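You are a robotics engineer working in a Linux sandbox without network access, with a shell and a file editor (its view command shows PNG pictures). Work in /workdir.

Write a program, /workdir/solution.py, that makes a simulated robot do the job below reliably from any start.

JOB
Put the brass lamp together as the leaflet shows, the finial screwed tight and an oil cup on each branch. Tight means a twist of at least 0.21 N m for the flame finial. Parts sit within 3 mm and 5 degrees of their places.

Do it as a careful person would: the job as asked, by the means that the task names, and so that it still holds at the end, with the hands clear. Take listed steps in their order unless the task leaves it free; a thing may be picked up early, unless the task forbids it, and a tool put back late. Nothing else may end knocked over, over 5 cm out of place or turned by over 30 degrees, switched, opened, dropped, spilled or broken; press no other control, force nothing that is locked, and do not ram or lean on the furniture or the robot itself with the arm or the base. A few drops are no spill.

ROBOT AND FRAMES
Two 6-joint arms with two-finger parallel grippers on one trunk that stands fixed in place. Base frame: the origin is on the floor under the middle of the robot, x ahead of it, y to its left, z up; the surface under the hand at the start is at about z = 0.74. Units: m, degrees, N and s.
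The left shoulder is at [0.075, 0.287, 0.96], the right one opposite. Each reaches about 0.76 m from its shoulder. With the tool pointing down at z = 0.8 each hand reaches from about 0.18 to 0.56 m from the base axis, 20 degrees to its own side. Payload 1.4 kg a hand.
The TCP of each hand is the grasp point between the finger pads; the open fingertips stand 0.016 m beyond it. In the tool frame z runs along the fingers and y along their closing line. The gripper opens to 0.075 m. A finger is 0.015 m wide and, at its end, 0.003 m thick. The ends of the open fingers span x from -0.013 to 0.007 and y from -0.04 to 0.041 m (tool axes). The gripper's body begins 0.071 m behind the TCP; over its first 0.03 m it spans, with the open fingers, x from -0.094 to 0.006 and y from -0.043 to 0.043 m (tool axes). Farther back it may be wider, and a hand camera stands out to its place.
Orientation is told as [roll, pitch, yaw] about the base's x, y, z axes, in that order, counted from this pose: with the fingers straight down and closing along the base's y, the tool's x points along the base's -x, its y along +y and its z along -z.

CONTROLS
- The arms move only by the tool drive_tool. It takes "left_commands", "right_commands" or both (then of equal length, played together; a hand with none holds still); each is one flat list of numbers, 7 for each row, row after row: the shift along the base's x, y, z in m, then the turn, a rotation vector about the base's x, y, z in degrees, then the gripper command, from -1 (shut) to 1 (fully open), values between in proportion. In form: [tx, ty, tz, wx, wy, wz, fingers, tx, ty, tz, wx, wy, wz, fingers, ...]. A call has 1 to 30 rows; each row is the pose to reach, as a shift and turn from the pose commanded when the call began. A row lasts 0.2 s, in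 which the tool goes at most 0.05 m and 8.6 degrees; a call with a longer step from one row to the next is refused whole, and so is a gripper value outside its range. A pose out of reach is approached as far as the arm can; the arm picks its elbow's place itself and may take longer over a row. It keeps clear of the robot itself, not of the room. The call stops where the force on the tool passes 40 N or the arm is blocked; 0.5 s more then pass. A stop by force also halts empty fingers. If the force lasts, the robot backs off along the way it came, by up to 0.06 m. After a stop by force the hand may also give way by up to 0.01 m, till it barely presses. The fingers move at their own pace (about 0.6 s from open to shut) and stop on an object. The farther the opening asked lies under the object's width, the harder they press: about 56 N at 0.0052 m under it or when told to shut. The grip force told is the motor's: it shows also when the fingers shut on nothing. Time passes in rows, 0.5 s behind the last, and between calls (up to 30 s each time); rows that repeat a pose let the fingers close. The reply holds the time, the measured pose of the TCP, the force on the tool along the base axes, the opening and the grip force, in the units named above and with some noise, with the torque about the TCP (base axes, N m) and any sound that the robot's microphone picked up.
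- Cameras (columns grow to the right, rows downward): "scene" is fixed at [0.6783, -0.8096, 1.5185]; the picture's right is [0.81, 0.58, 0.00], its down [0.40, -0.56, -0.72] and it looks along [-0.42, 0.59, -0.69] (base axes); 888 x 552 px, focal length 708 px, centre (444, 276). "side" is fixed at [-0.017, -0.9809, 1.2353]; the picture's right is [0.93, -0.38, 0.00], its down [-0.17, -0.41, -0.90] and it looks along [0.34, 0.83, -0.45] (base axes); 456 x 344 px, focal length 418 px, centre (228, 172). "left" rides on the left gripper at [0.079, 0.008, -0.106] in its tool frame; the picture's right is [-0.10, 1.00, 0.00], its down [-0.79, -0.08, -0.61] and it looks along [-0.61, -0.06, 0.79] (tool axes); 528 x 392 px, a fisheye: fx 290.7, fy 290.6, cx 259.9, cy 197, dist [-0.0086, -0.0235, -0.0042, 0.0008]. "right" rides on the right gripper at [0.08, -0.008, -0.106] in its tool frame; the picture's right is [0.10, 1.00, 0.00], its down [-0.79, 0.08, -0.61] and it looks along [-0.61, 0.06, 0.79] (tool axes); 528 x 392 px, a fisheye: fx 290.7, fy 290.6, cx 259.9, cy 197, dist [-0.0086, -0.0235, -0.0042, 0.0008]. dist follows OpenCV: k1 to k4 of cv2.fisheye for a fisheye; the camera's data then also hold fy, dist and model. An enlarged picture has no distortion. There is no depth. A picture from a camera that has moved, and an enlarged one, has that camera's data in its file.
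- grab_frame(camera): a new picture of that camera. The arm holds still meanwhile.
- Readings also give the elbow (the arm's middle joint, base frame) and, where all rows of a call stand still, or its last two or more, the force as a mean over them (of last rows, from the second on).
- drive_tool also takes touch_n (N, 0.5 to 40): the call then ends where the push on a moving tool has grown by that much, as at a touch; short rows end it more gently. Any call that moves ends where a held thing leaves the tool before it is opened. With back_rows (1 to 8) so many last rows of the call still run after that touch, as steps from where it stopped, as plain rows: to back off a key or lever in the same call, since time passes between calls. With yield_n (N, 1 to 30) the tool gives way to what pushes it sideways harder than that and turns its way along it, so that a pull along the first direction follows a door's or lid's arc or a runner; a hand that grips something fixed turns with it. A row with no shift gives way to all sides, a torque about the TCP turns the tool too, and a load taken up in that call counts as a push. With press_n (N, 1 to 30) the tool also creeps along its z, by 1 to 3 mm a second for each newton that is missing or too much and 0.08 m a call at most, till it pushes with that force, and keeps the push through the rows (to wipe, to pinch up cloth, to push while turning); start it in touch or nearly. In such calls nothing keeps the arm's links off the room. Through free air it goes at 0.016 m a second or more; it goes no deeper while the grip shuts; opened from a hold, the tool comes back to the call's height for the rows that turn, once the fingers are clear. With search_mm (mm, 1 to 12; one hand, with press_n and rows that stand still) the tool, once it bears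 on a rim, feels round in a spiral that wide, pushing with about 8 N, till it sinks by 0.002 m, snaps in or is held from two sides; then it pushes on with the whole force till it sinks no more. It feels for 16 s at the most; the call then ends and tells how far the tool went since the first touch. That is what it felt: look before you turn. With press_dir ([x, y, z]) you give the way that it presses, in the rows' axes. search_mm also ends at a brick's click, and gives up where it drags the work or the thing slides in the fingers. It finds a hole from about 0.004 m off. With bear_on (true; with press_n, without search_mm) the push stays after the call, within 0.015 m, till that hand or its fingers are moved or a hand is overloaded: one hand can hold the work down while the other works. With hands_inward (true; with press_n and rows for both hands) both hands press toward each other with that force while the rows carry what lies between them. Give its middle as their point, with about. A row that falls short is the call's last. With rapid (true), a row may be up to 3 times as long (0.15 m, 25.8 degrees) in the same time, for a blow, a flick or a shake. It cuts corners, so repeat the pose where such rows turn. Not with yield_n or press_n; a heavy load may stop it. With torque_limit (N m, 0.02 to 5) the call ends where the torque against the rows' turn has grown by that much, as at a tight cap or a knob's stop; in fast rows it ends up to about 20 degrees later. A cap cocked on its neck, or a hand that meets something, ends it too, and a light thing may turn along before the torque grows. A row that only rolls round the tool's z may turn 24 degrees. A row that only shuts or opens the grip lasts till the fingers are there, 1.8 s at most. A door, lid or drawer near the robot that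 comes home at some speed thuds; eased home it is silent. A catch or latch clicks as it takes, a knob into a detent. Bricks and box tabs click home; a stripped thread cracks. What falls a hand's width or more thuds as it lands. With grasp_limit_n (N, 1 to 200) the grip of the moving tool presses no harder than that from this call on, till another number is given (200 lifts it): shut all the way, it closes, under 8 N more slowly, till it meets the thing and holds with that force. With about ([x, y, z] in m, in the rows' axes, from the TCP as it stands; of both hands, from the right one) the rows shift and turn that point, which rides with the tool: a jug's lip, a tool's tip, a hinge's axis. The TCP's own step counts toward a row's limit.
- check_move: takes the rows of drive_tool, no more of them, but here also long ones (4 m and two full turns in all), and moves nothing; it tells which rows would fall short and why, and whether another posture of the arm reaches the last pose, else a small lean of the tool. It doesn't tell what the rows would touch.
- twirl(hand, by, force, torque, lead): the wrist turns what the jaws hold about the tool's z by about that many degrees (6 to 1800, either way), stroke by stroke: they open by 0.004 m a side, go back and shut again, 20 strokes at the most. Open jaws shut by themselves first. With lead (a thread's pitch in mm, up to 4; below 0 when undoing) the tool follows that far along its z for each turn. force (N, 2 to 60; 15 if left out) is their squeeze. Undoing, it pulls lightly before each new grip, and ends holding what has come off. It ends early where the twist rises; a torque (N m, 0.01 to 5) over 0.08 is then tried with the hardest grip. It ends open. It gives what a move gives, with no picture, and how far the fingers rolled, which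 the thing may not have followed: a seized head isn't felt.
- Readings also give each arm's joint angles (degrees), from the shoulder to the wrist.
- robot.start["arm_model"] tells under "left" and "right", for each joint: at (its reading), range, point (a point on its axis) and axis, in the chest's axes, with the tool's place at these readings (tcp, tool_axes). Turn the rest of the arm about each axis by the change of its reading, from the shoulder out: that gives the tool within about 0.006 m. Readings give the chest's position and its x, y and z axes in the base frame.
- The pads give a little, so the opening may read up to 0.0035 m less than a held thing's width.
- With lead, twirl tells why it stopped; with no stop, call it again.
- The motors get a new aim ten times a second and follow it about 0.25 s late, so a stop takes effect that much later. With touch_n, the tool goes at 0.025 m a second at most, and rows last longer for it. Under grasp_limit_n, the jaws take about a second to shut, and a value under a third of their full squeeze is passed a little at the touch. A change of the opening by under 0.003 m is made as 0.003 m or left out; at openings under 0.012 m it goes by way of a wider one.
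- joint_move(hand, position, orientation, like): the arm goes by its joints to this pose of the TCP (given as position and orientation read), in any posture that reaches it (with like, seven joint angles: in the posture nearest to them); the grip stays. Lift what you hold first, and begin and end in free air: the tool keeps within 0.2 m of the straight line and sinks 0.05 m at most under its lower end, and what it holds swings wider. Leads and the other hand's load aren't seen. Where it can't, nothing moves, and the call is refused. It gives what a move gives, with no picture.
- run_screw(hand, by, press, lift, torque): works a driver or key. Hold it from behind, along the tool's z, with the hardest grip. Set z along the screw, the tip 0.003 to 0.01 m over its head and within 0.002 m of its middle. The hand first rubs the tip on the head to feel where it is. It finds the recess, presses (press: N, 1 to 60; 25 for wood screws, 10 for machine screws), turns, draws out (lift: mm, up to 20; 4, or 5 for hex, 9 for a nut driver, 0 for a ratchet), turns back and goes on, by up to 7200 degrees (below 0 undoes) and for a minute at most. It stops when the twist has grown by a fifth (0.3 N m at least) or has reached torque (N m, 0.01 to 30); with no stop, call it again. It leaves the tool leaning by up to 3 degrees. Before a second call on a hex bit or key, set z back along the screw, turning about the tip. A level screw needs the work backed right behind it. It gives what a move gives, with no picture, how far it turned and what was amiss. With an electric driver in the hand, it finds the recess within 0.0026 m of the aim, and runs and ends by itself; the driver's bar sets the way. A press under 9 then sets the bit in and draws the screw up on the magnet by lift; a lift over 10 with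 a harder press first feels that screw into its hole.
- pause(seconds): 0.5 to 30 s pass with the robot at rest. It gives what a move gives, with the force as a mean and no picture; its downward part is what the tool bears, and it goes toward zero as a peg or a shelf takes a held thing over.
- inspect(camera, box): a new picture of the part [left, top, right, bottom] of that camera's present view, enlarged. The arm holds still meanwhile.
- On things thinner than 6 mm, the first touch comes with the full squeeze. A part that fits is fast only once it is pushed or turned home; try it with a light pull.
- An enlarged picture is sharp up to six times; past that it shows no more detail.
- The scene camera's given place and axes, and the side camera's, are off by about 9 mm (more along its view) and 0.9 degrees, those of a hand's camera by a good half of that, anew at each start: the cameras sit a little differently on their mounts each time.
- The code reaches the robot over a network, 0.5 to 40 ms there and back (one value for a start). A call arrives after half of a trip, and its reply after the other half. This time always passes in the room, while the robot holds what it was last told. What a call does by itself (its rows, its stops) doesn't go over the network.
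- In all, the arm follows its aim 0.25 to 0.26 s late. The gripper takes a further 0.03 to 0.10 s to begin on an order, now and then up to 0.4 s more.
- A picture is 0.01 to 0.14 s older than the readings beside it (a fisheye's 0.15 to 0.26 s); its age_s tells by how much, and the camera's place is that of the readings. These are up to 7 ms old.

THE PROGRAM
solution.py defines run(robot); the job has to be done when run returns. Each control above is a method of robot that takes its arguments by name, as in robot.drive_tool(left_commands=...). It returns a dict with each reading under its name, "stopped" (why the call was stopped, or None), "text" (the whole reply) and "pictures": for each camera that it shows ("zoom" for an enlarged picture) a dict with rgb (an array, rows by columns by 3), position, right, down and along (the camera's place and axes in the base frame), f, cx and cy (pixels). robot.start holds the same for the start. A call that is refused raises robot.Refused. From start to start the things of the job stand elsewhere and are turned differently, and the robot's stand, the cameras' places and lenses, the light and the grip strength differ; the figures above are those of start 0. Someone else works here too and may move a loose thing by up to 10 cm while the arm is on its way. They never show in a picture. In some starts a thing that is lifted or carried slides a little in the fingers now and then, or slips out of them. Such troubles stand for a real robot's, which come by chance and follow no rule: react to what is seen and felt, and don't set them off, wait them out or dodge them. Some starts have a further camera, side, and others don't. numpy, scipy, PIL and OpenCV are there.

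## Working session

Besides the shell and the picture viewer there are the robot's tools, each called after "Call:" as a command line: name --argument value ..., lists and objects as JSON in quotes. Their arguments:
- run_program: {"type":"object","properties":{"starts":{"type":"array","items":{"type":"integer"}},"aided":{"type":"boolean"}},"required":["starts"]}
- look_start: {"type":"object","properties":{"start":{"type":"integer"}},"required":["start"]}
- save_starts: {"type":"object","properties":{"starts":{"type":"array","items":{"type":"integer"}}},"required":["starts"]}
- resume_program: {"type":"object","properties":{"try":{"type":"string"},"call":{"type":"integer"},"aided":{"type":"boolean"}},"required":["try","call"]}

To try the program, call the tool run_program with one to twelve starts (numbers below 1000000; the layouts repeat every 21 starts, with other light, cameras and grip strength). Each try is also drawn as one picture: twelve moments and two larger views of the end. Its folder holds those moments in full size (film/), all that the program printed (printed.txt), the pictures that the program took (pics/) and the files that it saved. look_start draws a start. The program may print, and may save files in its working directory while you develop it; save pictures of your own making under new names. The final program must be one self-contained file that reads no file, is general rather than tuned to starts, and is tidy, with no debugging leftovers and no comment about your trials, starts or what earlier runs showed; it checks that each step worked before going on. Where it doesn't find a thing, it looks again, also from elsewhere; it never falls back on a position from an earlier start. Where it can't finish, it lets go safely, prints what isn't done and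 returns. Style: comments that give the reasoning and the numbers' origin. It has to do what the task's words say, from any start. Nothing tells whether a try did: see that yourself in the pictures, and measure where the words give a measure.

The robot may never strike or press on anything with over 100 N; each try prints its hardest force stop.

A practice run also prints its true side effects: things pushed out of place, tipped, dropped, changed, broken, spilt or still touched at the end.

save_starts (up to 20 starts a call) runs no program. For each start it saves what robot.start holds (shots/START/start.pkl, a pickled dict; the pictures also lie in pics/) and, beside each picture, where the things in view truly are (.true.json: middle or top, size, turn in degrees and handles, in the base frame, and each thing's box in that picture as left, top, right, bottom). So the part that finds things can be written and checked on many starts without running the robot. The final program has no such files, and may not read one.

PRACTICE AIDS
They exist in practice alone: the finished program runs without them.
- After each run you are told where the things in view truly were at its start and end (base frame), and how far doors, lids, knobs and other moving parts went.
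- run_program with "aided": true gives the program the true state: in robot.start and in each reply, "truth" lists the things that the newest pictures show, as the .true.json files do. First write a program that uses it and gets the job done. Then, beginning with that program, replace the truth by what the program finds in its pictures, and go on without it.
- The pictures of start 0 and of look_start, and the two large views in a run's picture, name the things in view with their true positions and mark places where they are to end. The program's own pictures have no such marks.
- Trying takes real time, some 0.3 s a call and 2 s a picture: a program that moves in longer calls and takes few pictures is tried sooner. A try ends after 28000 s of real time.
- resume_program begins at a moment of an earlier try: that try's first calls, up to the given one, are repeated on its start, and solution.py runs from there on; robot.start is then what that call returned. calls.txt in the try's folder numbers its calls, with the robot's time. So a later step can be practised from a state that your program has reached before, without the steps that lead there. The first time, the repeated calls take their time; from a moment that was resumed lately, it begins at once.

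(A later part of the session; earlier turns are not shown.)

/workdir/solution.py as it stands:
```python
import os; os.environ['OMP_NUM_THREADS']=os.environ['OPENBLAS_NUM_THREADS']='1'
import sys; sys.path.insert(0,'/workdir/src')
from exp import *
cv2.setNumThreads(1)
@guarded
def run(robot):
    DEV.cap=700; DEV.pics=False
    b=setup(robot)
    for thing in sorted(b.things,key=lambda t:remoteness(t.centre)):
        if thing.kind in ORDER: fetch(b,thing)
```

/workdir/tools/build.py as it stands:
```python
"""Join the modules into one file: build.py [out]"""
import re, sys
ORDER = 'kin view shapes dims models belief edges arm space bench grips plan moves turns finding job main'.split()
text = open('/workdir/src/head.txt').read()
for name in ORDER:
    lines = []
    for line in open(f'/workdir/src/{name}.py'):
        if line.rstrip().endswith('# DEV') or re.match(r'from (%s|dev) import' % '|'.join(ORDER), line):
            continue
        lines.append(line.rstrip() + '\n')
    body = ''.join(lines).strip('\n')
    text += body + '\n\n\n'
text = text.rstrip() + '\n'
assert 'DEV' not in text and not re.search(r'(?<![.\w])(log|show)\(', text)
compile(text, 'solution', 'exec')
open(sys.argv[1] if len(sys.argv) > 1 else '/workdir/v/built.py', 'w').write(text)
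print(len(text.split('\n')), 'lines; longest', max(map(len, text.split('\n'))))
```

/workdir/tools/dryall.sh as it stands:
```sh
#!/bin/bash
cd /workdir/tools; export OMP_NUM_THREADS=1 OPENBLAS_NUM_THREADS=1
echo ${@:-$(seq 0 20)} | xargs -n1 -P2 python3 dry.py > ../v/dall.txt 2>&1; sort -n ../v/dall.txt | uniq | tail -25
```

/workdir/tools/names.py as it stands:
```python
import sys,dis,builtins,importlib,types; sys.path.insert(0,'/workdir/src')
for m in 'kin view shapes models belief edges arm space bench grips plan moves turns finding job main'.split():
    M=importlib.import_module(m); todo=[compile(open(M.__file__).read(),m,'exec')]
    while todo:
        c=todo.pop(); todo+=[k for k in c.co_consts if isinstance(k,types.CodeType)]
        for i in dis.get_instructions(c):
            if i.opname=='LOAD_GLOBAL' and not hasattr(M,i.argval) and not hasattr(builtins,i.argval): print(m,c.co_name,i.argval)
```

Call:
run_program --starts '[18,39,60,186,15,4]'

```text
start 18: the program ran to its end; ended at 278 s after 257 calls; force stops 0; side effects: none; picture: runs/059_start18/film.png
truly, at the start (base frame, m): lamp foot middle [0.497, 0.046, 0.849], turned -88.0 degrees; drip dish middle [0.652, 0.236, 0.75], turned -28.0 degrees; stout lamp stem middle [0.641, 0.063, 0.76], turned -92.0 degrees; branch ring middle [0.473, 0.384, 0.749], turned 93.0 degrees; slim lamp stem middle [0.416, 0.224, 0.765], turned -68.0 degrees; star oil bowl middle [0.661, 0.449, 0.753], turned 120.0 degrees; lamp bead middle [0.495, 0.191, 0.747], turned 81.0 degrees; lamp branch middle [0.577, -0.101, 0.753], turned 8.0 degrees; small oil cup middle [0.441, -0.192, 0.754], turned 97.0 degrees; lamp branch middle [0.595, -0.316, 0.748], turned 57.0 degrees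; small oil cup middle [0.419, -0.315, 0.754], turned 35.0 degrees; lamp branch middle [0.743, -0.144, 0.753], turned -31.0 degrees; small oil cup middle [0.362, -0.185, 0.754], turned -99.0 degrees; lamp branch middle [0.729, -0.046, 0.748], turned 98.0 degrees; small oil cup middle [0.409, -0.084, 0.754], turned 42.0 degrees; flame finial middle [0.37, 0.023, 0.749], turned 46.0 degrees
truly, at the end (base frame, m): lamp foot middle [0.497, 0.046, 0.849], turned -88.0 degrees; drip dish middle [0.652, 0.236, 0.75], turned -28.0 degrees; stout lamp stem middle [0.641, 0.063, 0.76], turned -92.0 degrees; branch ring middle [0.473, 0.384, 0.749], turned 93.0 degrees; slim lamp stem middle [0.416, 0.224, 0.765], turned -68.0 degrees; star oil bowl middle [0.661, 0.449, 0.753], turned 120.0 degrees; lamp bead middle [0.495, 0.191, 0.747], turned 81.0 degrees; lamp branch middle [0.577, -0.101, 0.753], turned 8.0 degrees; small oil cup middle [0.441, -0.192, 0.754], turned 97.0 degrees; lamp branch middle [0.595, -0.316, 0.748], turned 57.0 degrees; small oil cup middle [0.419, -0.315, 0.754], turned 35.0 degrees; lamp branch middle [0.397, 0.152, 0.748], turned -3.0 degrees; small oil cup middle [0.362, -0.185, 0.754], turned -99.0 degrees; lamp branch middle [0.648, -0.144, 0.748], turned 99.0 degrees; small oil cup middle [0.409, -0.084, 0.754], turned 42.0 degrees; flame finial middle [0.37, 0.023, 0.749], turned 46.0 degrees

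start 39: the program ran to its end; ended at 308 s after 263 calls; force stops 0; side effects: none; picture: runs/059_start39/film.png
truly, at the start (base frame, m): lamp foot middle [0.497, 0.046, 0.849], turned -88.0 degrees; drip dish middle [0.652, 0.236, 0.75], turned -28.0 degrees; stout lamp stem middle [0.641, 0.063, 0.76], turned -92.0 degrees; branch ring middle [0.473, 0.384, 0.749], turned 93.0 degrees; slim lamp stem middle [0.416, 0.224, 0.765], turned -68.0 degrees; star oil bowl middle [0.661, 0.449, 0.753], turned 120.0 degrees; lamp bead middle [0.495, 0.191, 0.747], turned 81.0 degrees; lamp branch middle [0.577, -0.101, 0.753], turned 8.0 degrees; small oil cup middle [0.441, -0.192, 0.754], turned 97.0 degrees; lamp branch middle [0.595, -0.316, 0.748], turned 57.0 degrees; small oil cup middle [0.419, -0.315, 0.754], turned 35.0 degrees; lamp branch middle [0.743, -0.144, 0.753], turned -31.0 degrees; small oil cup middle [0.362, -0.185, 0.754], turned -99.0 degrees; lamp branch middle [0.729, -0.046, 0.748], turned 98.0 degrees; small oil cup middle [0.409, -0.084, 0.754], turned 42.0 degrees; flame finial middle [0.37, 0.023, 0.749], turned 46.0 degrees
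truly, at the end (base frame, m): lamp foot middle [0.497, 0.046, 0.849], turned -88.0 degrees; drip dish middle [0.652, 0.236, 0.75], turned -28.0 degrees; stout lamp stem middle [0.641, 0.063, 0.76], turned -92.0 degrees; branch ring middle [0.473, 0.384, 0.749], turned 93.0 degrees; slim lamp stem middle [0.416, 0.224, 0.765], turned -68.0 degrees; star oil bowl middle [0.661, 0.449, 0.753], turned 120.0 degrees; lamp bead middle [0.495, 0.191, 0.747], turned 81.0 degrees; lamp branch middle [0.577, -0.101, 0.753], turned 8.0 degrees; small oil cup middle [0.441, -0.192, 0.754], turned 97.0 degrees; lamp branch middle [0.595, -0.316, 0.748], turned 57.0 degrees; small oil cup middle [0.419, -0.315, 0.754], turned 35.0 degrees; lamp branch middle [0.38, 0.153, 0.748], turned -3.0 degrees; small oil cup middle [0.362, -0.185, 0.754], turned -99.0 degrees; lamp branch middle [0.648, -0.108, 0.748], turned 94.0 degrees; small oil cup middle [0.409, -0.084, 0.754], turned 42.0 degrees; flame finial middle [0.37, 0.023, 0.749], turned 46.0 degrees

start 60: the program ran to its end; ended at 295 s after 273 calls; force stops 0; side effects: none; picture: runs/059_start60/film.png
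truly, at the start (base frame, m): lamp foot middle [0.497, 0.046, 0.849], turned -88.0 degrees; drip dish middle [0.652, 0.236, 0.75], turned -28.0 degrees; stout lamp stem middle [0.641, 0.063, 0.76], turned -92.0 degrees; branch ring middle [0.473, 0.384, 0.749], turned 93.0 degrees; slim lamp stem middle [0.416, 0.224, 0.765], turned -68.0 degrees; star oil bowl middle [0.661, 0.449, 0.753], turned 120.0 degrees; lamp bead middle [0.495, 0.191, 0.747], turned 81.0 degrees; lamp branch middle [0.577, -0.101, 0.753], turned 8.0 degrees; small oil cup middle [0.441, -0.192, 0.754], turned 97.0 degrees; lamp branch middle [0.595, -0.316, 0.748], turned 57.0 degrees; small oil cup middle [0.419, -0.315, 0.754], turned 35.0 degrees; lamp branch middle [0.743, -0.144, 0.753], turned -31.0 degrees; small oil cup middle [0.362, -0.185, 0.754], turned -99.0 degrees; lamp branch middle [0.729, -0.046, 0.748], turned 98.0 degrees; small oil cup middle [0.409, -0.084, 0.754], turned 42.0 degrees; flame finial middle [0.37, 0.023, 0.749], turned 46.0 degrees
truly, at the end (base frame, m): lamp foot middle [0.497, 0.046, 0.849], turned -88.0 degrees; drip dish middle [0.652, 0.236, 0.75], turned -28.0 degrees; stout lamp stem middle [0.641, 0.063, 0.76], turned -92.0 degrees; branch ring middle [0.473, 0.384, 0.749], turned 93.0 degrees; slim lamp stem middle [0.416, 0.224, 0.765], turned -68.0 degrees; star oil bowl middle [0.661, 0.449, 0.753], turned 120.0 degrees; lamp bead middle [0.495, 0.191, 0.747], turned 81.0 degrees; lamp branch middle [0.382, 0.139, 0.753], turned 60.0 degrees; small oil cup middle [0.441, -0.192, 0.754], turned 97.0 degrees; lamp branch middle [0.595, -0.316, 0.748], turned 57.0 degrees; small oil cup middle [0.419, -0.315, 0.754], turned 35.0 degrees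; lamp branch middle [0.652, -0.198, 0.748], turned -2.0 degrees; small oil cup middle [0.362, -0.185, 0.754], turned -99.0 degrees; lamp branch middle [0.533, -0.464, 0.748], turned 57.0 degrees; small oil cup middle [0.409, -0.084, 0.754], turned 42.0 degrees; flame finial middle [0.37, 0.023, 0.749], turned 46.0 degrees

start 186: the program ran to its end; ended at 252 s after 235 calls; force stops 0; side effects: none; picture: runs/059_start186/film.png
truly, at the start (base frame, m): lamp foot middle [0.497, 0.046, 0.849], turned -88.0 degrees; drip dish middle [0.652, 0.236, 0.75], turned -28.0 degrees; stout lamp stem middle [0.641, 0.063, 0.76], turned -92.0 degrees; branch ring middle [0.473, 0.384, 0.749], turned 93.0 degrees; slim lamp stem middle [0.416, 0.224, 0.765], turned -68.0 degrees; star oil bowl middle [0.661, 0.449, 0.753], turned 120.0 degrees; lamp bead middle [0.495, 0.191, 0.747], turned 81.0 degrees; lamp branch middle [0.577, -0.101, 0.753], turned 8.0 degrees; small oil cup middle [0.441, -0.192, 0.754], turned 97.0 degrees; lamp branch middle [0.595, -0.316, 0.748], turned 57.0 degrees; small oil cup middle [0.419, -0.315, 0.754], turned 35.0 degrees; lamp branch middle [0.743, -0.144, 0.753], turned -31.0 degrees; small oil cup middle [0.362, -0.185, 0.754], turned -99.0 degrees; lamp branch middle [0.729, -0.046, 0.748], turned 98.0 degrees; small oil cup middle [0.409, -0.084, 0.754], turned 42.0 degrees; flame finial middle [0.37, 0.023, 0.749], turned 46.0 degrees
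truly, at the end (base frame, m): lamp foot middle [0.497, 0.046, 0.849], turned -88.0 degrees; drip dish middle [0.652, 0.236, 0.75], turned -28.0 degrees; stout lamp stem middle [0.641, 0.063, 0.76], turned -92.0 degrees; branch ring middle [0.473, 0.384, 0.749], turned 93.0 degrees; slim lamp stem middle [0.416, 0.224, 0.765], turned -68.0 degrees; star oil bowl middle [0.661, 0.449, 0.753], turned 120.0 degrees; lamp bead middle [0.495, 0.191, 0.747], turned 81.0 degrees; lamp branch middle [0.577, -0.101, 0.753], turned 8.0 degrees; small oil cup middle [0.441, -0.192, 0.754], turned 97.0 degrees; lamp branch middle [0.595, -0.316, 0.748], turned 57.0 degrees; small oil cup middle [0.419, -0.315, 0.754], turned 35.0 degrees; lamp branch middle [0.654, -0.199, 0.748], turned -3.0 degrees; small oil cup middle [0.362, -0.185, 0.754], turned -99.0 degrees; lamp branch middle [0.639, -0.106, 0.748], turned 93.0 degrees; small oil cup middle [0.409, -0.084, 0.754], turned 42.0 degrees; flame finial middle [0.37, 0.023, 0.749], turned 46.0 degrees

start 15: the program ran to its end; ended at 134 s after 129 calls; force stops 0; side effects: none; picture: runs/059_start15/film.png
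truly, at the start (base frame, m): lamp foot middle [0.45, 0.09, 0.849], turned -90.0 degrees; drip dish middle [0.572, 0.279, 0.75], turned 167.0 degrees; stout lamp stem middle [0.359, 0.297, 0.76], turned 180.0 degrees; branch ring middle [0.434, 0.27, 0.749], turned -147.0 degrees; slim lamp stem middle [0.461, 0.362, 0.765], turned 51.0 degrees; star oil bowl middle [0.593, 0.427, 0.753], turned 130.0 degrees; lamp bead middle [0.53, 0.574, 0.747], turned -76.0 degrees; lamp branch middle [0.631, -0.162, 0.748], turned 67.0 degrees; small oil cup middle [0.341, -0.053, 0.754], turned -101.0 degrees; lamp branch middle [0.435, -0.085, 0.748], turned 75.0 degrees; small oil cup middle [0.574, 0.031, 0.754], turned 169.0 degrees; lamp branch middle [0.593, 0.105, 0.748], turned -176.0 degrees; small oil cup middle [0.383, -0.166, 0.754], turned -124.0 degrees; lamp branch middle [0.689, 0.022, 0.748], turned -122.0 degrees; small oil cup middle [0.458, -0.282, 0.754], turned 75.0 degrees; flame finial middle [0.328, 0.186, 0.749], turned 162.0 degrees
truly, at the end (base frame, m): lamp foot middle [0.45, 0.09, 0.849], turned -90.0 degrees; drip dish middle [0.572, 0.279, 0.75], turned 167.0 degrees; stout lamp stem middle [0.359, 0.297, 0.76], turned 180.0 degrees; branch ring middle [0.434, 0.27, 0.749], turned -147.0 degrees; slim lamp stem middle [0.461, 0.362, 0.765], turned 51.0 degrees; star oil bowl middle [0.593, 0.427, 0.753], turned 130.0 degrees; lamp bead middle [0.53, 0.574, 0.747], turned -76.0 degrees; lamp branch middle [0.631, -0.162, 0.748], turned 67.0 degrees; small oil cup middle [0.341, -0.053, 0.754], turned -101.0 degrees; lamp branch middle [0.435, -0.085, 0.748], turned 75.0 degrees; small oil cup middle [0.574, 0.031, 0.754], turned 169.0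 degrees; lamp branch middle [0.593, 0.105, 0.748], turned -176.0 degrees; small oil cup middle [0.383, -0.166, 0.754], turned -124.0 degrees; lamp branch middle [0.367, -0.275, 0.748], turned -153.0 degrees; small oil cup middle [0.458, -0.282, 0.754], turned 75.0 degrees; flame finial middle [0.328, 0.186, 0.749], turned 162.0 degrees

start 4: the program ran to its end; ended at 229 s after 204 calls; force stops 0; side effects: none; picture: runs/059_start4/film.png
truly, at the start (base frame, m): lamp foot middle [0.485, 0.042, 0.849], turned -89.0 degrees; drip dish middle [0.575, 0.21, 0.75], turned -90.0 degrees; stout lamp stem middle [0.47, 0.204, 0.76], turned -175.0 degrees; branch ring middle [0.66, 0.374, 0.749], turned 115.0 degrees; slim lamp stem middle [0.411, 0.316, 0.765], turned -130.0 degrees; star oil bowl middle [0.492, 0.448, 0.753], turned 81.0 degrees; lamp bead middle [0.414, 0.267, 0.747], turned 5.0 degrees; lamp branch middle [0.417, -0.278, 0.748], turned 111.0 degrees; small oil cup middle [0.404, 0.164, 0.754], turned 85.0 degrees; lamp branch middle [0.63, -0.128, 0.767], turned -126.0 degrees; small oil cup middle [0.45, -0.137, 0.754], turned -101.0 degrees; lamp branch middle [0.39, -0.108, 0.748], turned -125.0 degrees; small oil cup middle [0.542, -0.36, 0.754], turned 14.0 degrees; lamp branch middle [0.724, -0.007, 0.748], turned -59.0 degrees; small oil cup middle [0.455, -0.425, 0.754], turned -8.0 degrees; flame finial middle [0.692, 0.201, 0.749], turned 95.0 degrees
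truly, at the end (base frame, m): lamp foot middle [0.485, 0.042, 0.849], turned -89.0 degrees; drip dish middle [0.575, 0.21, 0.75], turned -90.0 degrees; stout lamp stem middle [0.47, 0.204, 0.76], turned -175.0 degrees; branch ring middle [0.66, 0.374, 0.749], turned 115.0 degrees; slim lamp stem middle [0.411, 0.316, 0.765], turned -130.0 degrees; star oil bowl middle [0.492, 0.448, 0.753], turned 81.0 degrees; lamp bead middle [0.414, 0.267, 0.747], turned 5.0 degrees; lamp branch middle [0.417, -0.278, 0.748], turned 111.0 degrees; small oil cup middle [0.404, 0.164, 0.754], turned 85.0 degrees; lamp branch middle [0.63, -0.128, 0.767], turned -126.0 degrees; small oil cup middle [0.45, -0.137, 0.754], turned -101.0 degrees; lamp branch middle [0.39, -0.108, 0.748], turned -125.0 degrees; small oil cup middle [0.542, -0.36, 0.754], turned 14.0 degrees; lamp branch middle [0.575, 0.318, 0.748], turned 83.0 degrees; small oil cup middle [0.455, -0.425, 0.754], turned -8.0 degrees; flame finial middle [0.692, 0.201, 0.749], turned 95.0 degrees
```

```bash
cd /workdir; for s in 18 39 60 186 15 4; do echo == $s; grep -E "RAKE|raking|raked|TROUBLE|put down|blocked|astray" runs/059_start$s/log.txt | cut -c1-170; done
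```

```text
== 18
  63 RAKE branch right [ 75.1 -15.1  76.9] [-0.3 -0.8 -0.5] [-60.   0.   0.] from [ 74.4 -14.4  75.3] 701.08
  71    raking [  4.2   1.8   7.    5.9 -22.4  -1.1] [-2.5 -0.4  2.3]
  73    raked [-60.2  -1.8  -6.2  -3.6   1.5   1.7] [ 2.2 -0.6  1. ]
  91 RAKE branch right [ 70.9 -15.6  75.6] [-0.2 -0.7 -0.7] [-62.5 -16.8   0. ] from [ 72.6 -15.5  74.9] 681.92
 100    raking [ 2.7  1.   1.8  0.9 -8.6  2.4] [0.6 0.  0.1]
 102    raked [-53.  -12.9   5.6   4.8 -44.3   7. ] [0.4 1.1 1. ]
 129       blocked [ 0.3  0.4  3.5 -1.2 -2.3 -6.3] [ 1.2  0.8 -0.4]
 141 put down branch [36.4 16.  74.7] -3.43 [0.1 1.  0. ]
 158 RAKE branch right [72.4 -6.1 75.3] [-0.3  0.8 -0.5] [-22.  -38.1   0. ] from [72.9 -4.8 74.9] 715.43
 166    raking [  4.9   0.3   5.8   7.3 -21.5  -1.2] [-1.6 -1.   0.4]
 168    raked [-15.7 -32.2   7.1  20.  -42.5   9. ] [2.3 0.8 0.6]
 197 RAKE branch right [72.2 -7.2 75.3] [-0.3  0.8 -0.5] [-31.1 -31.1   0. ] from [71.5 -7.6 74.9] 692.09
 206       blocked [ 2.   0.6  4.   2.  -2.7  0.5] [-1.2 -0.1  0.5]
 208    raking [  2.8   1.4   5.3   6.  -17.    2.2] [-1.2  0.   1.4]
 210    raked [-24.5 -26.8   7.4  18.  -39.7   2.1] [2.8 0.7 0.1]
 229 RAKE branch right [70.9 -8.1 75.6] [-0.   0.7 -0.7] [-56.6 -56.6   0. ] from [ 69.2 -10.1  74.9] 662.6
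 238    raking [  3.5  -0.1   2.9   8.  -14.   -2.6] [-1.9 -0.7  1.6]
 240    raked [-49.  -53.2   5.6  14.7 -45.   -4.7] [1.5 0.9 0.6]
== 39
  65 RAKE branch right [ 74.5 -15.1  77.4] [-0.3 -0.8 -0.5] [-63.8   0.    0. ] from [ 74.1 -14.9  75.5] 697.4
  77    raking [  3.8  -0.1   4.7   0.7 -19.4   0.6] [-1.9 -0.2  1.3]
  79    raked [-65.2  -1.4  -8.2   0.8   2.9   0.3] [ 3.3 -0.1 -1.2]
  99 RAKE branch right [ 71.1 -15.4  75.6] [-0.   0.7 -0.7] [-50.4 -50.4   0. ] from [ 72.7 -16.2  74.9] 680.63
 107    raking [ 2.3 -1.2  0.5  0.6 -3.7 -3.4] [ 1.  -0.1  0.4]
 109    raked [-45.9 -48.8   0.8   5.2 -27.1  -1.2] [1.1 1.3 1.2]
 145 put down branch [34.9 16.  74.7] -3.43 [0.1 1.  0. ]
 164 RAKE branch right [70.6 -7.1 75.3] [-0.   0.8 -0.5] [-22.  -38.1   0. ] from [72.9 -5.1 74.9] 714.15
 174    raking [  2.1   0.3   2.7   7.5 -12.8   6.1] [-2.5 -0.1  1.8]
 176    raked [-18.5 -33.6   3.5  17.6 -27.2   9.5] [1.  1.3 1.2]
 197 RAKE branch right [72.3 -7.1 75.3] [-0.3  0.8 -0.5] [-31.1 -31.1   0. ] from [71.6 -7.9 74.8] 692.03
 207    raking [  2.8  -0.9   3.5   5.8 -14.9  -4.2] [-1.2 -1.3  0.8]
 209    raked [-25.6 -26.9   5.6  18.9 -32.8   0.4] [1.5 1.  1. ]
 231 RAKE branch right [ 71.7 -10.3  75.6] [-0.   0.7 -0.7] [-50.7 -13.6   0. ] from [ 69.2 -10.2  74.8] 661.89
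 240    raking [ 1.6  0.2  0.3 -0.4 -1.5 -1.6] [-1.7 -0.5  1.1]
 242    raked [-45.7 -12.3   1.6   6.8 -25.1  -2.5] [ 5.   0.7 -1.2]
== 60
  60 RAKE branch right [ 75.4 -15.6  76.7] [-0.3 -0.8 -0.5] [-60.   0.   0.] from [ 74.2 -14.6  75.3] 699.2
  70    raking [  4.1   0.8   7.    1.9 -16.    0.3] [-1.3  0.4  1.4]
  72    raked [-60.9  -1.3  -7.3  -1.3   2.6   4.6] [ 1.3  0.  -0.3]
  89 RAKE branch right [ 71.7 -15.3  75.6] [-0.  -0.7 -0.7] [-56.6 -56.6   0. ] from [ 71.9 -15.9  74.8] 674.06
  97    raking [ 0.5 -0.6 -2.6 -4.3  4.3  1.5] [-1.7 -0.3  1.4]
  99    raked [-48.2 -52.5   6.8   8.1 -39.3   7. ] [1.3 1.2 0.9]
 118 RAKE branch right [ 67.2 -19.   75.6] [-0.2  0.7 -0.7] [-42.6 -11.4   0. ] from [ 69.1 -19.2  74.8] 639.73
 128    raking [ 2.7  0.4  0.8  0.7 -6.5 -0.5] [-1.8 -0.6  1.4]
 130    raked [-36.6  -9.2   2.9  10.  -33.3  -2.3] [2.7 0.7 0.5]
 161 put down branch [36.4 10.7 75.7] 60.0 [-0.4  0.   0.9]
 177 RAKE branch right [73.1 -4.3 75.2] [-0.3  0.8 -0.5] [-38.1 -22.    0. ] from [72.9 -5.  74.8] 714.74
 188    raking [  3.    3.    6.1   9.7 -21.4  -0.7] [-2.2 -0.2  2.2]
 190    raked [-32.8 -18.1   7.4  20.2 -38.3  -2.7] [2.2 2.  0. ]
 208 RAKE branch right [72.3 -6.8 75.3] [-0.3 -0.8 -0.5] [-73.3   0.    0. ] from [69.8 -6.9 74.8] 678.21
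 216    raking [  2.2   0.3   1.6  -0.  -13.2  -2.2] [-1.6  0.4  0.4]
 218    raked [-67.9   0.5   3.9   2.4 -38.4  -2.5] [ 0.4 -0.7  0.5]
 257 put down branch [ 50.6 -48.7  74.7] 56.57 [0.1 1.  0. ]
== 186
  60 RAKE branch right [ 75.3 -15.5  76.7] [-0.3 -0.8 -0.5] [-60.   0.   0.] from [ 74.1 -14.5  75.3] 698.58
  70    raking [  4.2   0.6   7.1   5.5 -23.5   1.8] [-2.2 -0.3  1.3]
  72    raked [-60.6  -1.6  -7.9  -1.5  -0.9   1.7] [ 0.6  0.6 -0.8]
  91 RAKE branch right [ 69.9 -15.1  75.6] [-0.   0.7 -0.7] [-50.9 -50.9   0. ] from [ 71.8 -15.6  74.8] 673.56
  99    raking [ 2.6  0.3  0.3  4.3 -8.4 -2.6] [-1.6 -0.4  1.3]
 101    raked [-44.5 -47.8   2.6  11.  -37.2   3. ] [ 0.6 -0.4  1.8]
 118 RAKE branch right [ 65.5 -20.   75.7] [-0.2 -0.5 -0.8] [-29.3  -7.9   0. ] from [ 67.6 -19.5  74.8] 625.38
 126    raking [ 1.4  1.5  1.1  0.6 -9.9  4. ] [-2.1  0.4  1.1]
 128    raked [-22.7  -5.3   2.1   5.1 -31.4   7.4] [0.9 1.5 0. ]
 145 RAKE branch right [72.  -6.6 75.3] [-0.3  0.8 -0.5] [-31.1 -31.1   0. ] from [72.8 -4.9 74.8] 713.61
 154    raking [  2.4   0.4   4.4   2.8 -10.9  -0.2] [-1.9 -0.2  0.9]
 156    raked [-25.3 -27.    5.7  16.3 -38.9   7.8] [1.2 1.6 0.6]
 175 RAKE branch right [72.  -6.7 75.3] [-0.3  0.8 -0.5] [-31.1 -31.1   0. ] from [70.4 -7.5 74.8] 682.54
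 184    raking [ 1.5 -0.4  0.5  4.9 -9.4 -1.2] [-1.2 -1.   0.8]
 186    raked [-28.5 -27.4   2.7  20.  -26.4  -0.5] [ 0.4  1.  -0.4]
 205 RAKE branch right [70.  -9.2 75.6] [-0.   0.7 -0.7] [-47.2 -12.6   0. ] from [ 67.9 -10.1  74.8] 649.92
 215    raking [ 1.5  1.4 -0.8  3.1 -7.4  3.9] [-0.4 -0.1  0.5]
 217    raked [-43.3  -9.6   0.7   9.9 -28.4   2.1] [1.5 0.4 0.2]
== 15
  62 RAKE branch right [68.9 -1.1 75.3] [-0.3  0.8 -0.5] [-30.7  53.2   0. ] from [68.7  1.8 74.8] 687.81
  71    raking [ 0.5  0.3 -2.3  2.2  0.7  2.3] [-2.4 -0.7  1. ]
  73    raked [-26.2  52.2  -2.1   1.1  -9.8  -5.9] [-0.2 -0.9  0.2]
 108 put down branch [ 39.7 -26.3  74.7] -153.43 [0.1 1.  0. ]
== 4
  62 RAKE branch left [71.4  0.7 75.3] [-0.3 -0.8 -0.5] [-58.   15.5   0. ] from [72.6 -0.7 74.9] 727.81
  71    raking [  2.   -0.1   2.3  -7.2 -13.7  -0.7] [-2.3  1.2  0.8]
  73    raked [-51.5  14.9   5.2 -14.6 -39.1  -3.8] [1.6 0.2 1. ]
  89 RAKE branch left [68.8  1.8 75.6] [-0.  -0.7 -0.7] [-77.3  20.7   0. ] from [67.8  1.3 74.9] 681.54
  97    raking [ 0.3  0.9 -2.5 -1.6 -4.   4. ] [-4.  2.  2.]
  99    raked [-69.5  19.6   1.3 -10.9 -31.    1.4] [ 2.  -0.2  0.8]
 117 RAKE branch right [64.7 -2.6 75.6] [-0.2 -0.7 -0.7] [-26.2  45.5   0. ] from [63.1  2.9 74.9] 631.45
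 131    raking [-0.1  0.4 -1.3 -1.4 -3.7 -2.3] [-2.1 -0.2  1. ]
 133    raked [-20.1  43.4  -0.5  -0.1 -22.8  -7.9] [ 0.9 -1.1  0.1]
 169 TROUBLE the branch is not in the fingers as it should be 
 174 put down branch [52.8 33.8 74.7] 26.57 [0.1 1.  0. ]
```

```bash
cd /workdir; python3 tools/build.py; python3 tools/names.py; python3 tools/unused.py v/built.py; awk 'length>130' v/built.py; wc -l v/built.py; (tools/dryall.sh > v/dall_out.txt 2>&1 &) ; sleep 1
```

```text
3169 lines; longest 130
never read: ['_', '__init__', 'paper']
bound {'pad'}
surcharge {'pad'}
dups []
long []
3168 v/built.py
```

```bash
cd /workdir; cp v/built.py solution.py; sleep 570; cat v/dall.txt | cut -c1-330
```

```text
0 31s 322 ok di0.9 st1.1 ri0.9 sl0.3 br1.9 br2.2 br2.4@-40 fork br1.8 br2.7@-80 fork br1.9 bo0.4 be1.2 fi1.1 cu0.3 cu0.4 cu0.4 cu0.4
1 38s 367 ok R(fi 0.0) rake R(cu 0.0) di0.9 st0.3 ri0.9 sl0.4 br1.5 br1.6 br1.8 br2.2 fork bo0.3 be1.1 fi5.5 R(fi 1.0) fi1.0 cu0.2 cu0.2 cu0.5 cu4.0 R(cu 0.4) cu0.4
2 48s 369 ok R(cu 0.0) di0.9 st0.4 ri0.9 sl0.3 br1.6 br1.9 br2.4@-80 fork br1.6 br3.5@-80 R(br 1.0) br2.5@-80 fork br1.7 bo0.3 be1.2 fi1.7 cu0.2 cu0.2 cu0.3 cu3.3 R(cu 0.5) cu0.5
3 48s 356 ok di0.8 st0.5 ri0.9 sl0.3 br1.1 br1.8 br2.6@-40 fork br1.9 br12.@120 R(br 1.0) br2.4@80 fork br1.6 bo0.3 be1.1 fiinf R(fi 1.0) fi1.0 cu0.2 cu0.3 cu0.4 cu1.4
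5 52s 332 ok di0.9 st0.4 ri0.9 sl0.4 br1.5 br1.6 br2.1 brinf R(br 1.1) br1.4 bo0.4 be1.1 fi1.6 cu0.2 cu0.2 cu0.5 cu0.8
Mishap in turning the branches into reach: no free way for the right arm.
4 62s 375 ok R(br 0.0) rake R(br 0.0) rake R(br 0.0) di0.8 st0.4 ri0.9 sl0.4 br0.9 br1.7 br2.2 br2.6@40 fork br1.9 fork [no free way for the] bo0.3 be1.2 fiinf R(fi 1.0) fi1.0 cu0.2 cu0.2 cu0.2 cu2.7 R(cu 1.3) cu1.3
6 74s 355 ok di0.8 st0.4 ri0.9 sl0.3 br1.1 br2.3@60 fork br1.6 br3.5@60 R(br 1.0) br1.7 brinf R(br 1.0) br2.4@100 fork br1.5 bo0.3 be1.3 fi1.8 cu0.2 cu0.2 cu0.3 cu0.7
7 85s 359 ok R(br 0.0) rake di0.8 st0.3 ri0.9 sl0.4 br1.6 br2.7@40 fork br2.0 br3.2@20 R(br 1.0) br2.2@20 fork br1.6 brinf R(br 1.1) br2.5@-100 fork br1.6 bo0.3 be1.2 fi1.2 cu0.2 cu0.2 cu0.5 cu1.5
9 38s 341 ok R(br 0.0) di0.9 st0.3 ri0.9 sl0.4 br0.9 br2.1 br2.4 br2.8 R(br 1.0) br2.3@-20 fork br1.7 bo0.4 be1.1 fi1.6 cu0.2 cu0.2 cu0.3 cu0.4
8 85s 346 ok di0.9 st0.4 ri0.8 sl0.4 br1.4 br1.5 brinf R(br 1.0) br1.6 brinf R(br 1.0) br2.1@40 fork br1.5 bo0.3 be1.2 fi1.8 cu0.2 cu0.2 cu0.3 cu2.3
10 53s 342 ok R(br 0.0) di0.9 st0.4 ri0.9 sl0.3 br0.8 br1.5 br1.9 brinf R(br 1.1) br2.3@60 fork br1.5 fork bo0.4 be1.2 fi1.1 cu0.2 cu0.2 cu0.5 cu0.7
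11 57s 328 ok di0.9 st0.4 ri0.8 sl0.3 br1.6 br2.0 br3.1@60 fork br2.3 brinf R(br 1.0) br2.1@20 fork br1.5 bo0.3 be1.1 fi1.2 cu0.2 cu0.2 cu0.3 cu1.4
12 57s 350 ok R(br 0.0) di0.9 st0.4 ri0.9 sl0.3 br1.3 br2.5@-80 fork br1.6 br3.2@-160 fork fork br2.1 brinf R(br 1.0) br1.6 bo0.3 be1.2 fi1.8 cu0.2 cu0.2 cu0.3 cu1.3
13 49s 338 ok di0.9 st0.3 ri0.9 sl0.3 br0.8 br1.7 br2.5@120 fork br1.6 brinf R(br 1.1) br2.1@-20 fork br1.6 fork bo0.3 be1.1 fi1.3 cu0.2 cu0.2 cu0.5 cu0.5
14 75s 352 ok di0.8 st0.3 ri0.9 sl0.3 br1.8 br1.8 br2.0 brinf R(br 1.1) br2.3@80 fork br1.5 bo0.4 be1.1 fi1.4 cu0.2 cu0.2 cu0.5 cu2.8 R(cu 0.5) cu0.6
15 89s 382 ok R(br 0.0) rake R(br 0.0) rake R(br 0.0) di0.9 st0.4 ri0.9 sl0.4 br1.6 br1.9 br2.4@-60 fork br1.7 brinf R(br 1.0) br2.3@-80 fork br1.5 bo0.3 be1.1 fi1.0 cu0.2 cu0.2 cu0.2 cu3.0 R(cu 0.6) cu0.6
Mishap in fitting a stout: no free way for the left arm.
16 69s 337 ok di0.8 st0.7 [no free way for the] st0.9 ri0.9 sl0.4 br1.9 br2.1 br2.6@-40 fork br1.9 brinf R(br 1.0) br2.3@80 fork br1.5 bo0.3 be1.2 fi1.0 cu0.2 cu0.2 cu0.3 cu0.6
17 39s 365 ok R(br 0.0) rake R(br 0.0) rake R(br 0.0) di0.8 st0.4 ri0.9 sl0.3 br1.5 br1.3 br2.4 br2.8@180 fork fork br1.6 fork bo0.4 be1.2 fi1.7 cu0.1 cu0.2 cu1.2 cu3.0 R(cu 0.3) cu0.3
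```

```bash
cd /workdir; pgrep -af dry.py; tail -5 v/dall.txt | cut -c1-330; cmp solution.py v/built.py && echo built; ls runs | tail -3
```

```text
17 39s 365 ok R(br 0.0) rake R(br 0.0) rake R(br 0.0) di0.8 st0.4 ri0.9 sl0.3 br1.5 br1.3 br2.4 br2.8@180 fork fork br1.6 fork bo0.4 be1.2 fi1.7 cu0.1 cu0.2 cu1.2 cu3.0 R(cu 0.3) cu0.3
Mishap in fitting a cup: no free way for the left arm.
19 52s 355 ok di0.9 st0.4 ri0.9 sl0.4 br1.1 br1.9 br2.6@-40 fork br1.9 br2.8@-100 fork br1.9 bo0.4 be1.1 fiinf R(fi 0.9) fi0.9 cu0.2 cu0.3 cu0.7 cu2.5 [no free way for the] cu2.5
20 37s 366 ok R(cu 0.0) R(br 0.0) di0.8 st0.3 ri0.9 sl0.4 br1.4 br2.1 br2.5@20 fork br1.9 br3.2@-160 fork fork br2.0 bo0.3 be1.1 fi1.4 cu0.2 cu0.2 cu0.5 cu2.7 R(cu 0.7) cu0.7
18 130s 395 ok R(br 0.0) rake R(br 0.0) rake R(br 0.0) rake R(br 0.0) di0.8 st0.3 ri0.9 sl0.3 br1.6 brinf R(br 1.1) br1.1 brinf R(br 1.1) br2.5@-100 fork br1.6 brinf R(br 1.1) br2.6@-100 fork br1.7 bo0.3 be1.1 fi2.1 cu0.2 cu0.2 cu0.6 cu0.7
built
059_start39
059_start4
059_start60
```

```bash
cd /workdir; cp v/built.py v/built_060.py; rm -rf v/src_060; cp -r src v/src_060
```

```text
(no output)
```

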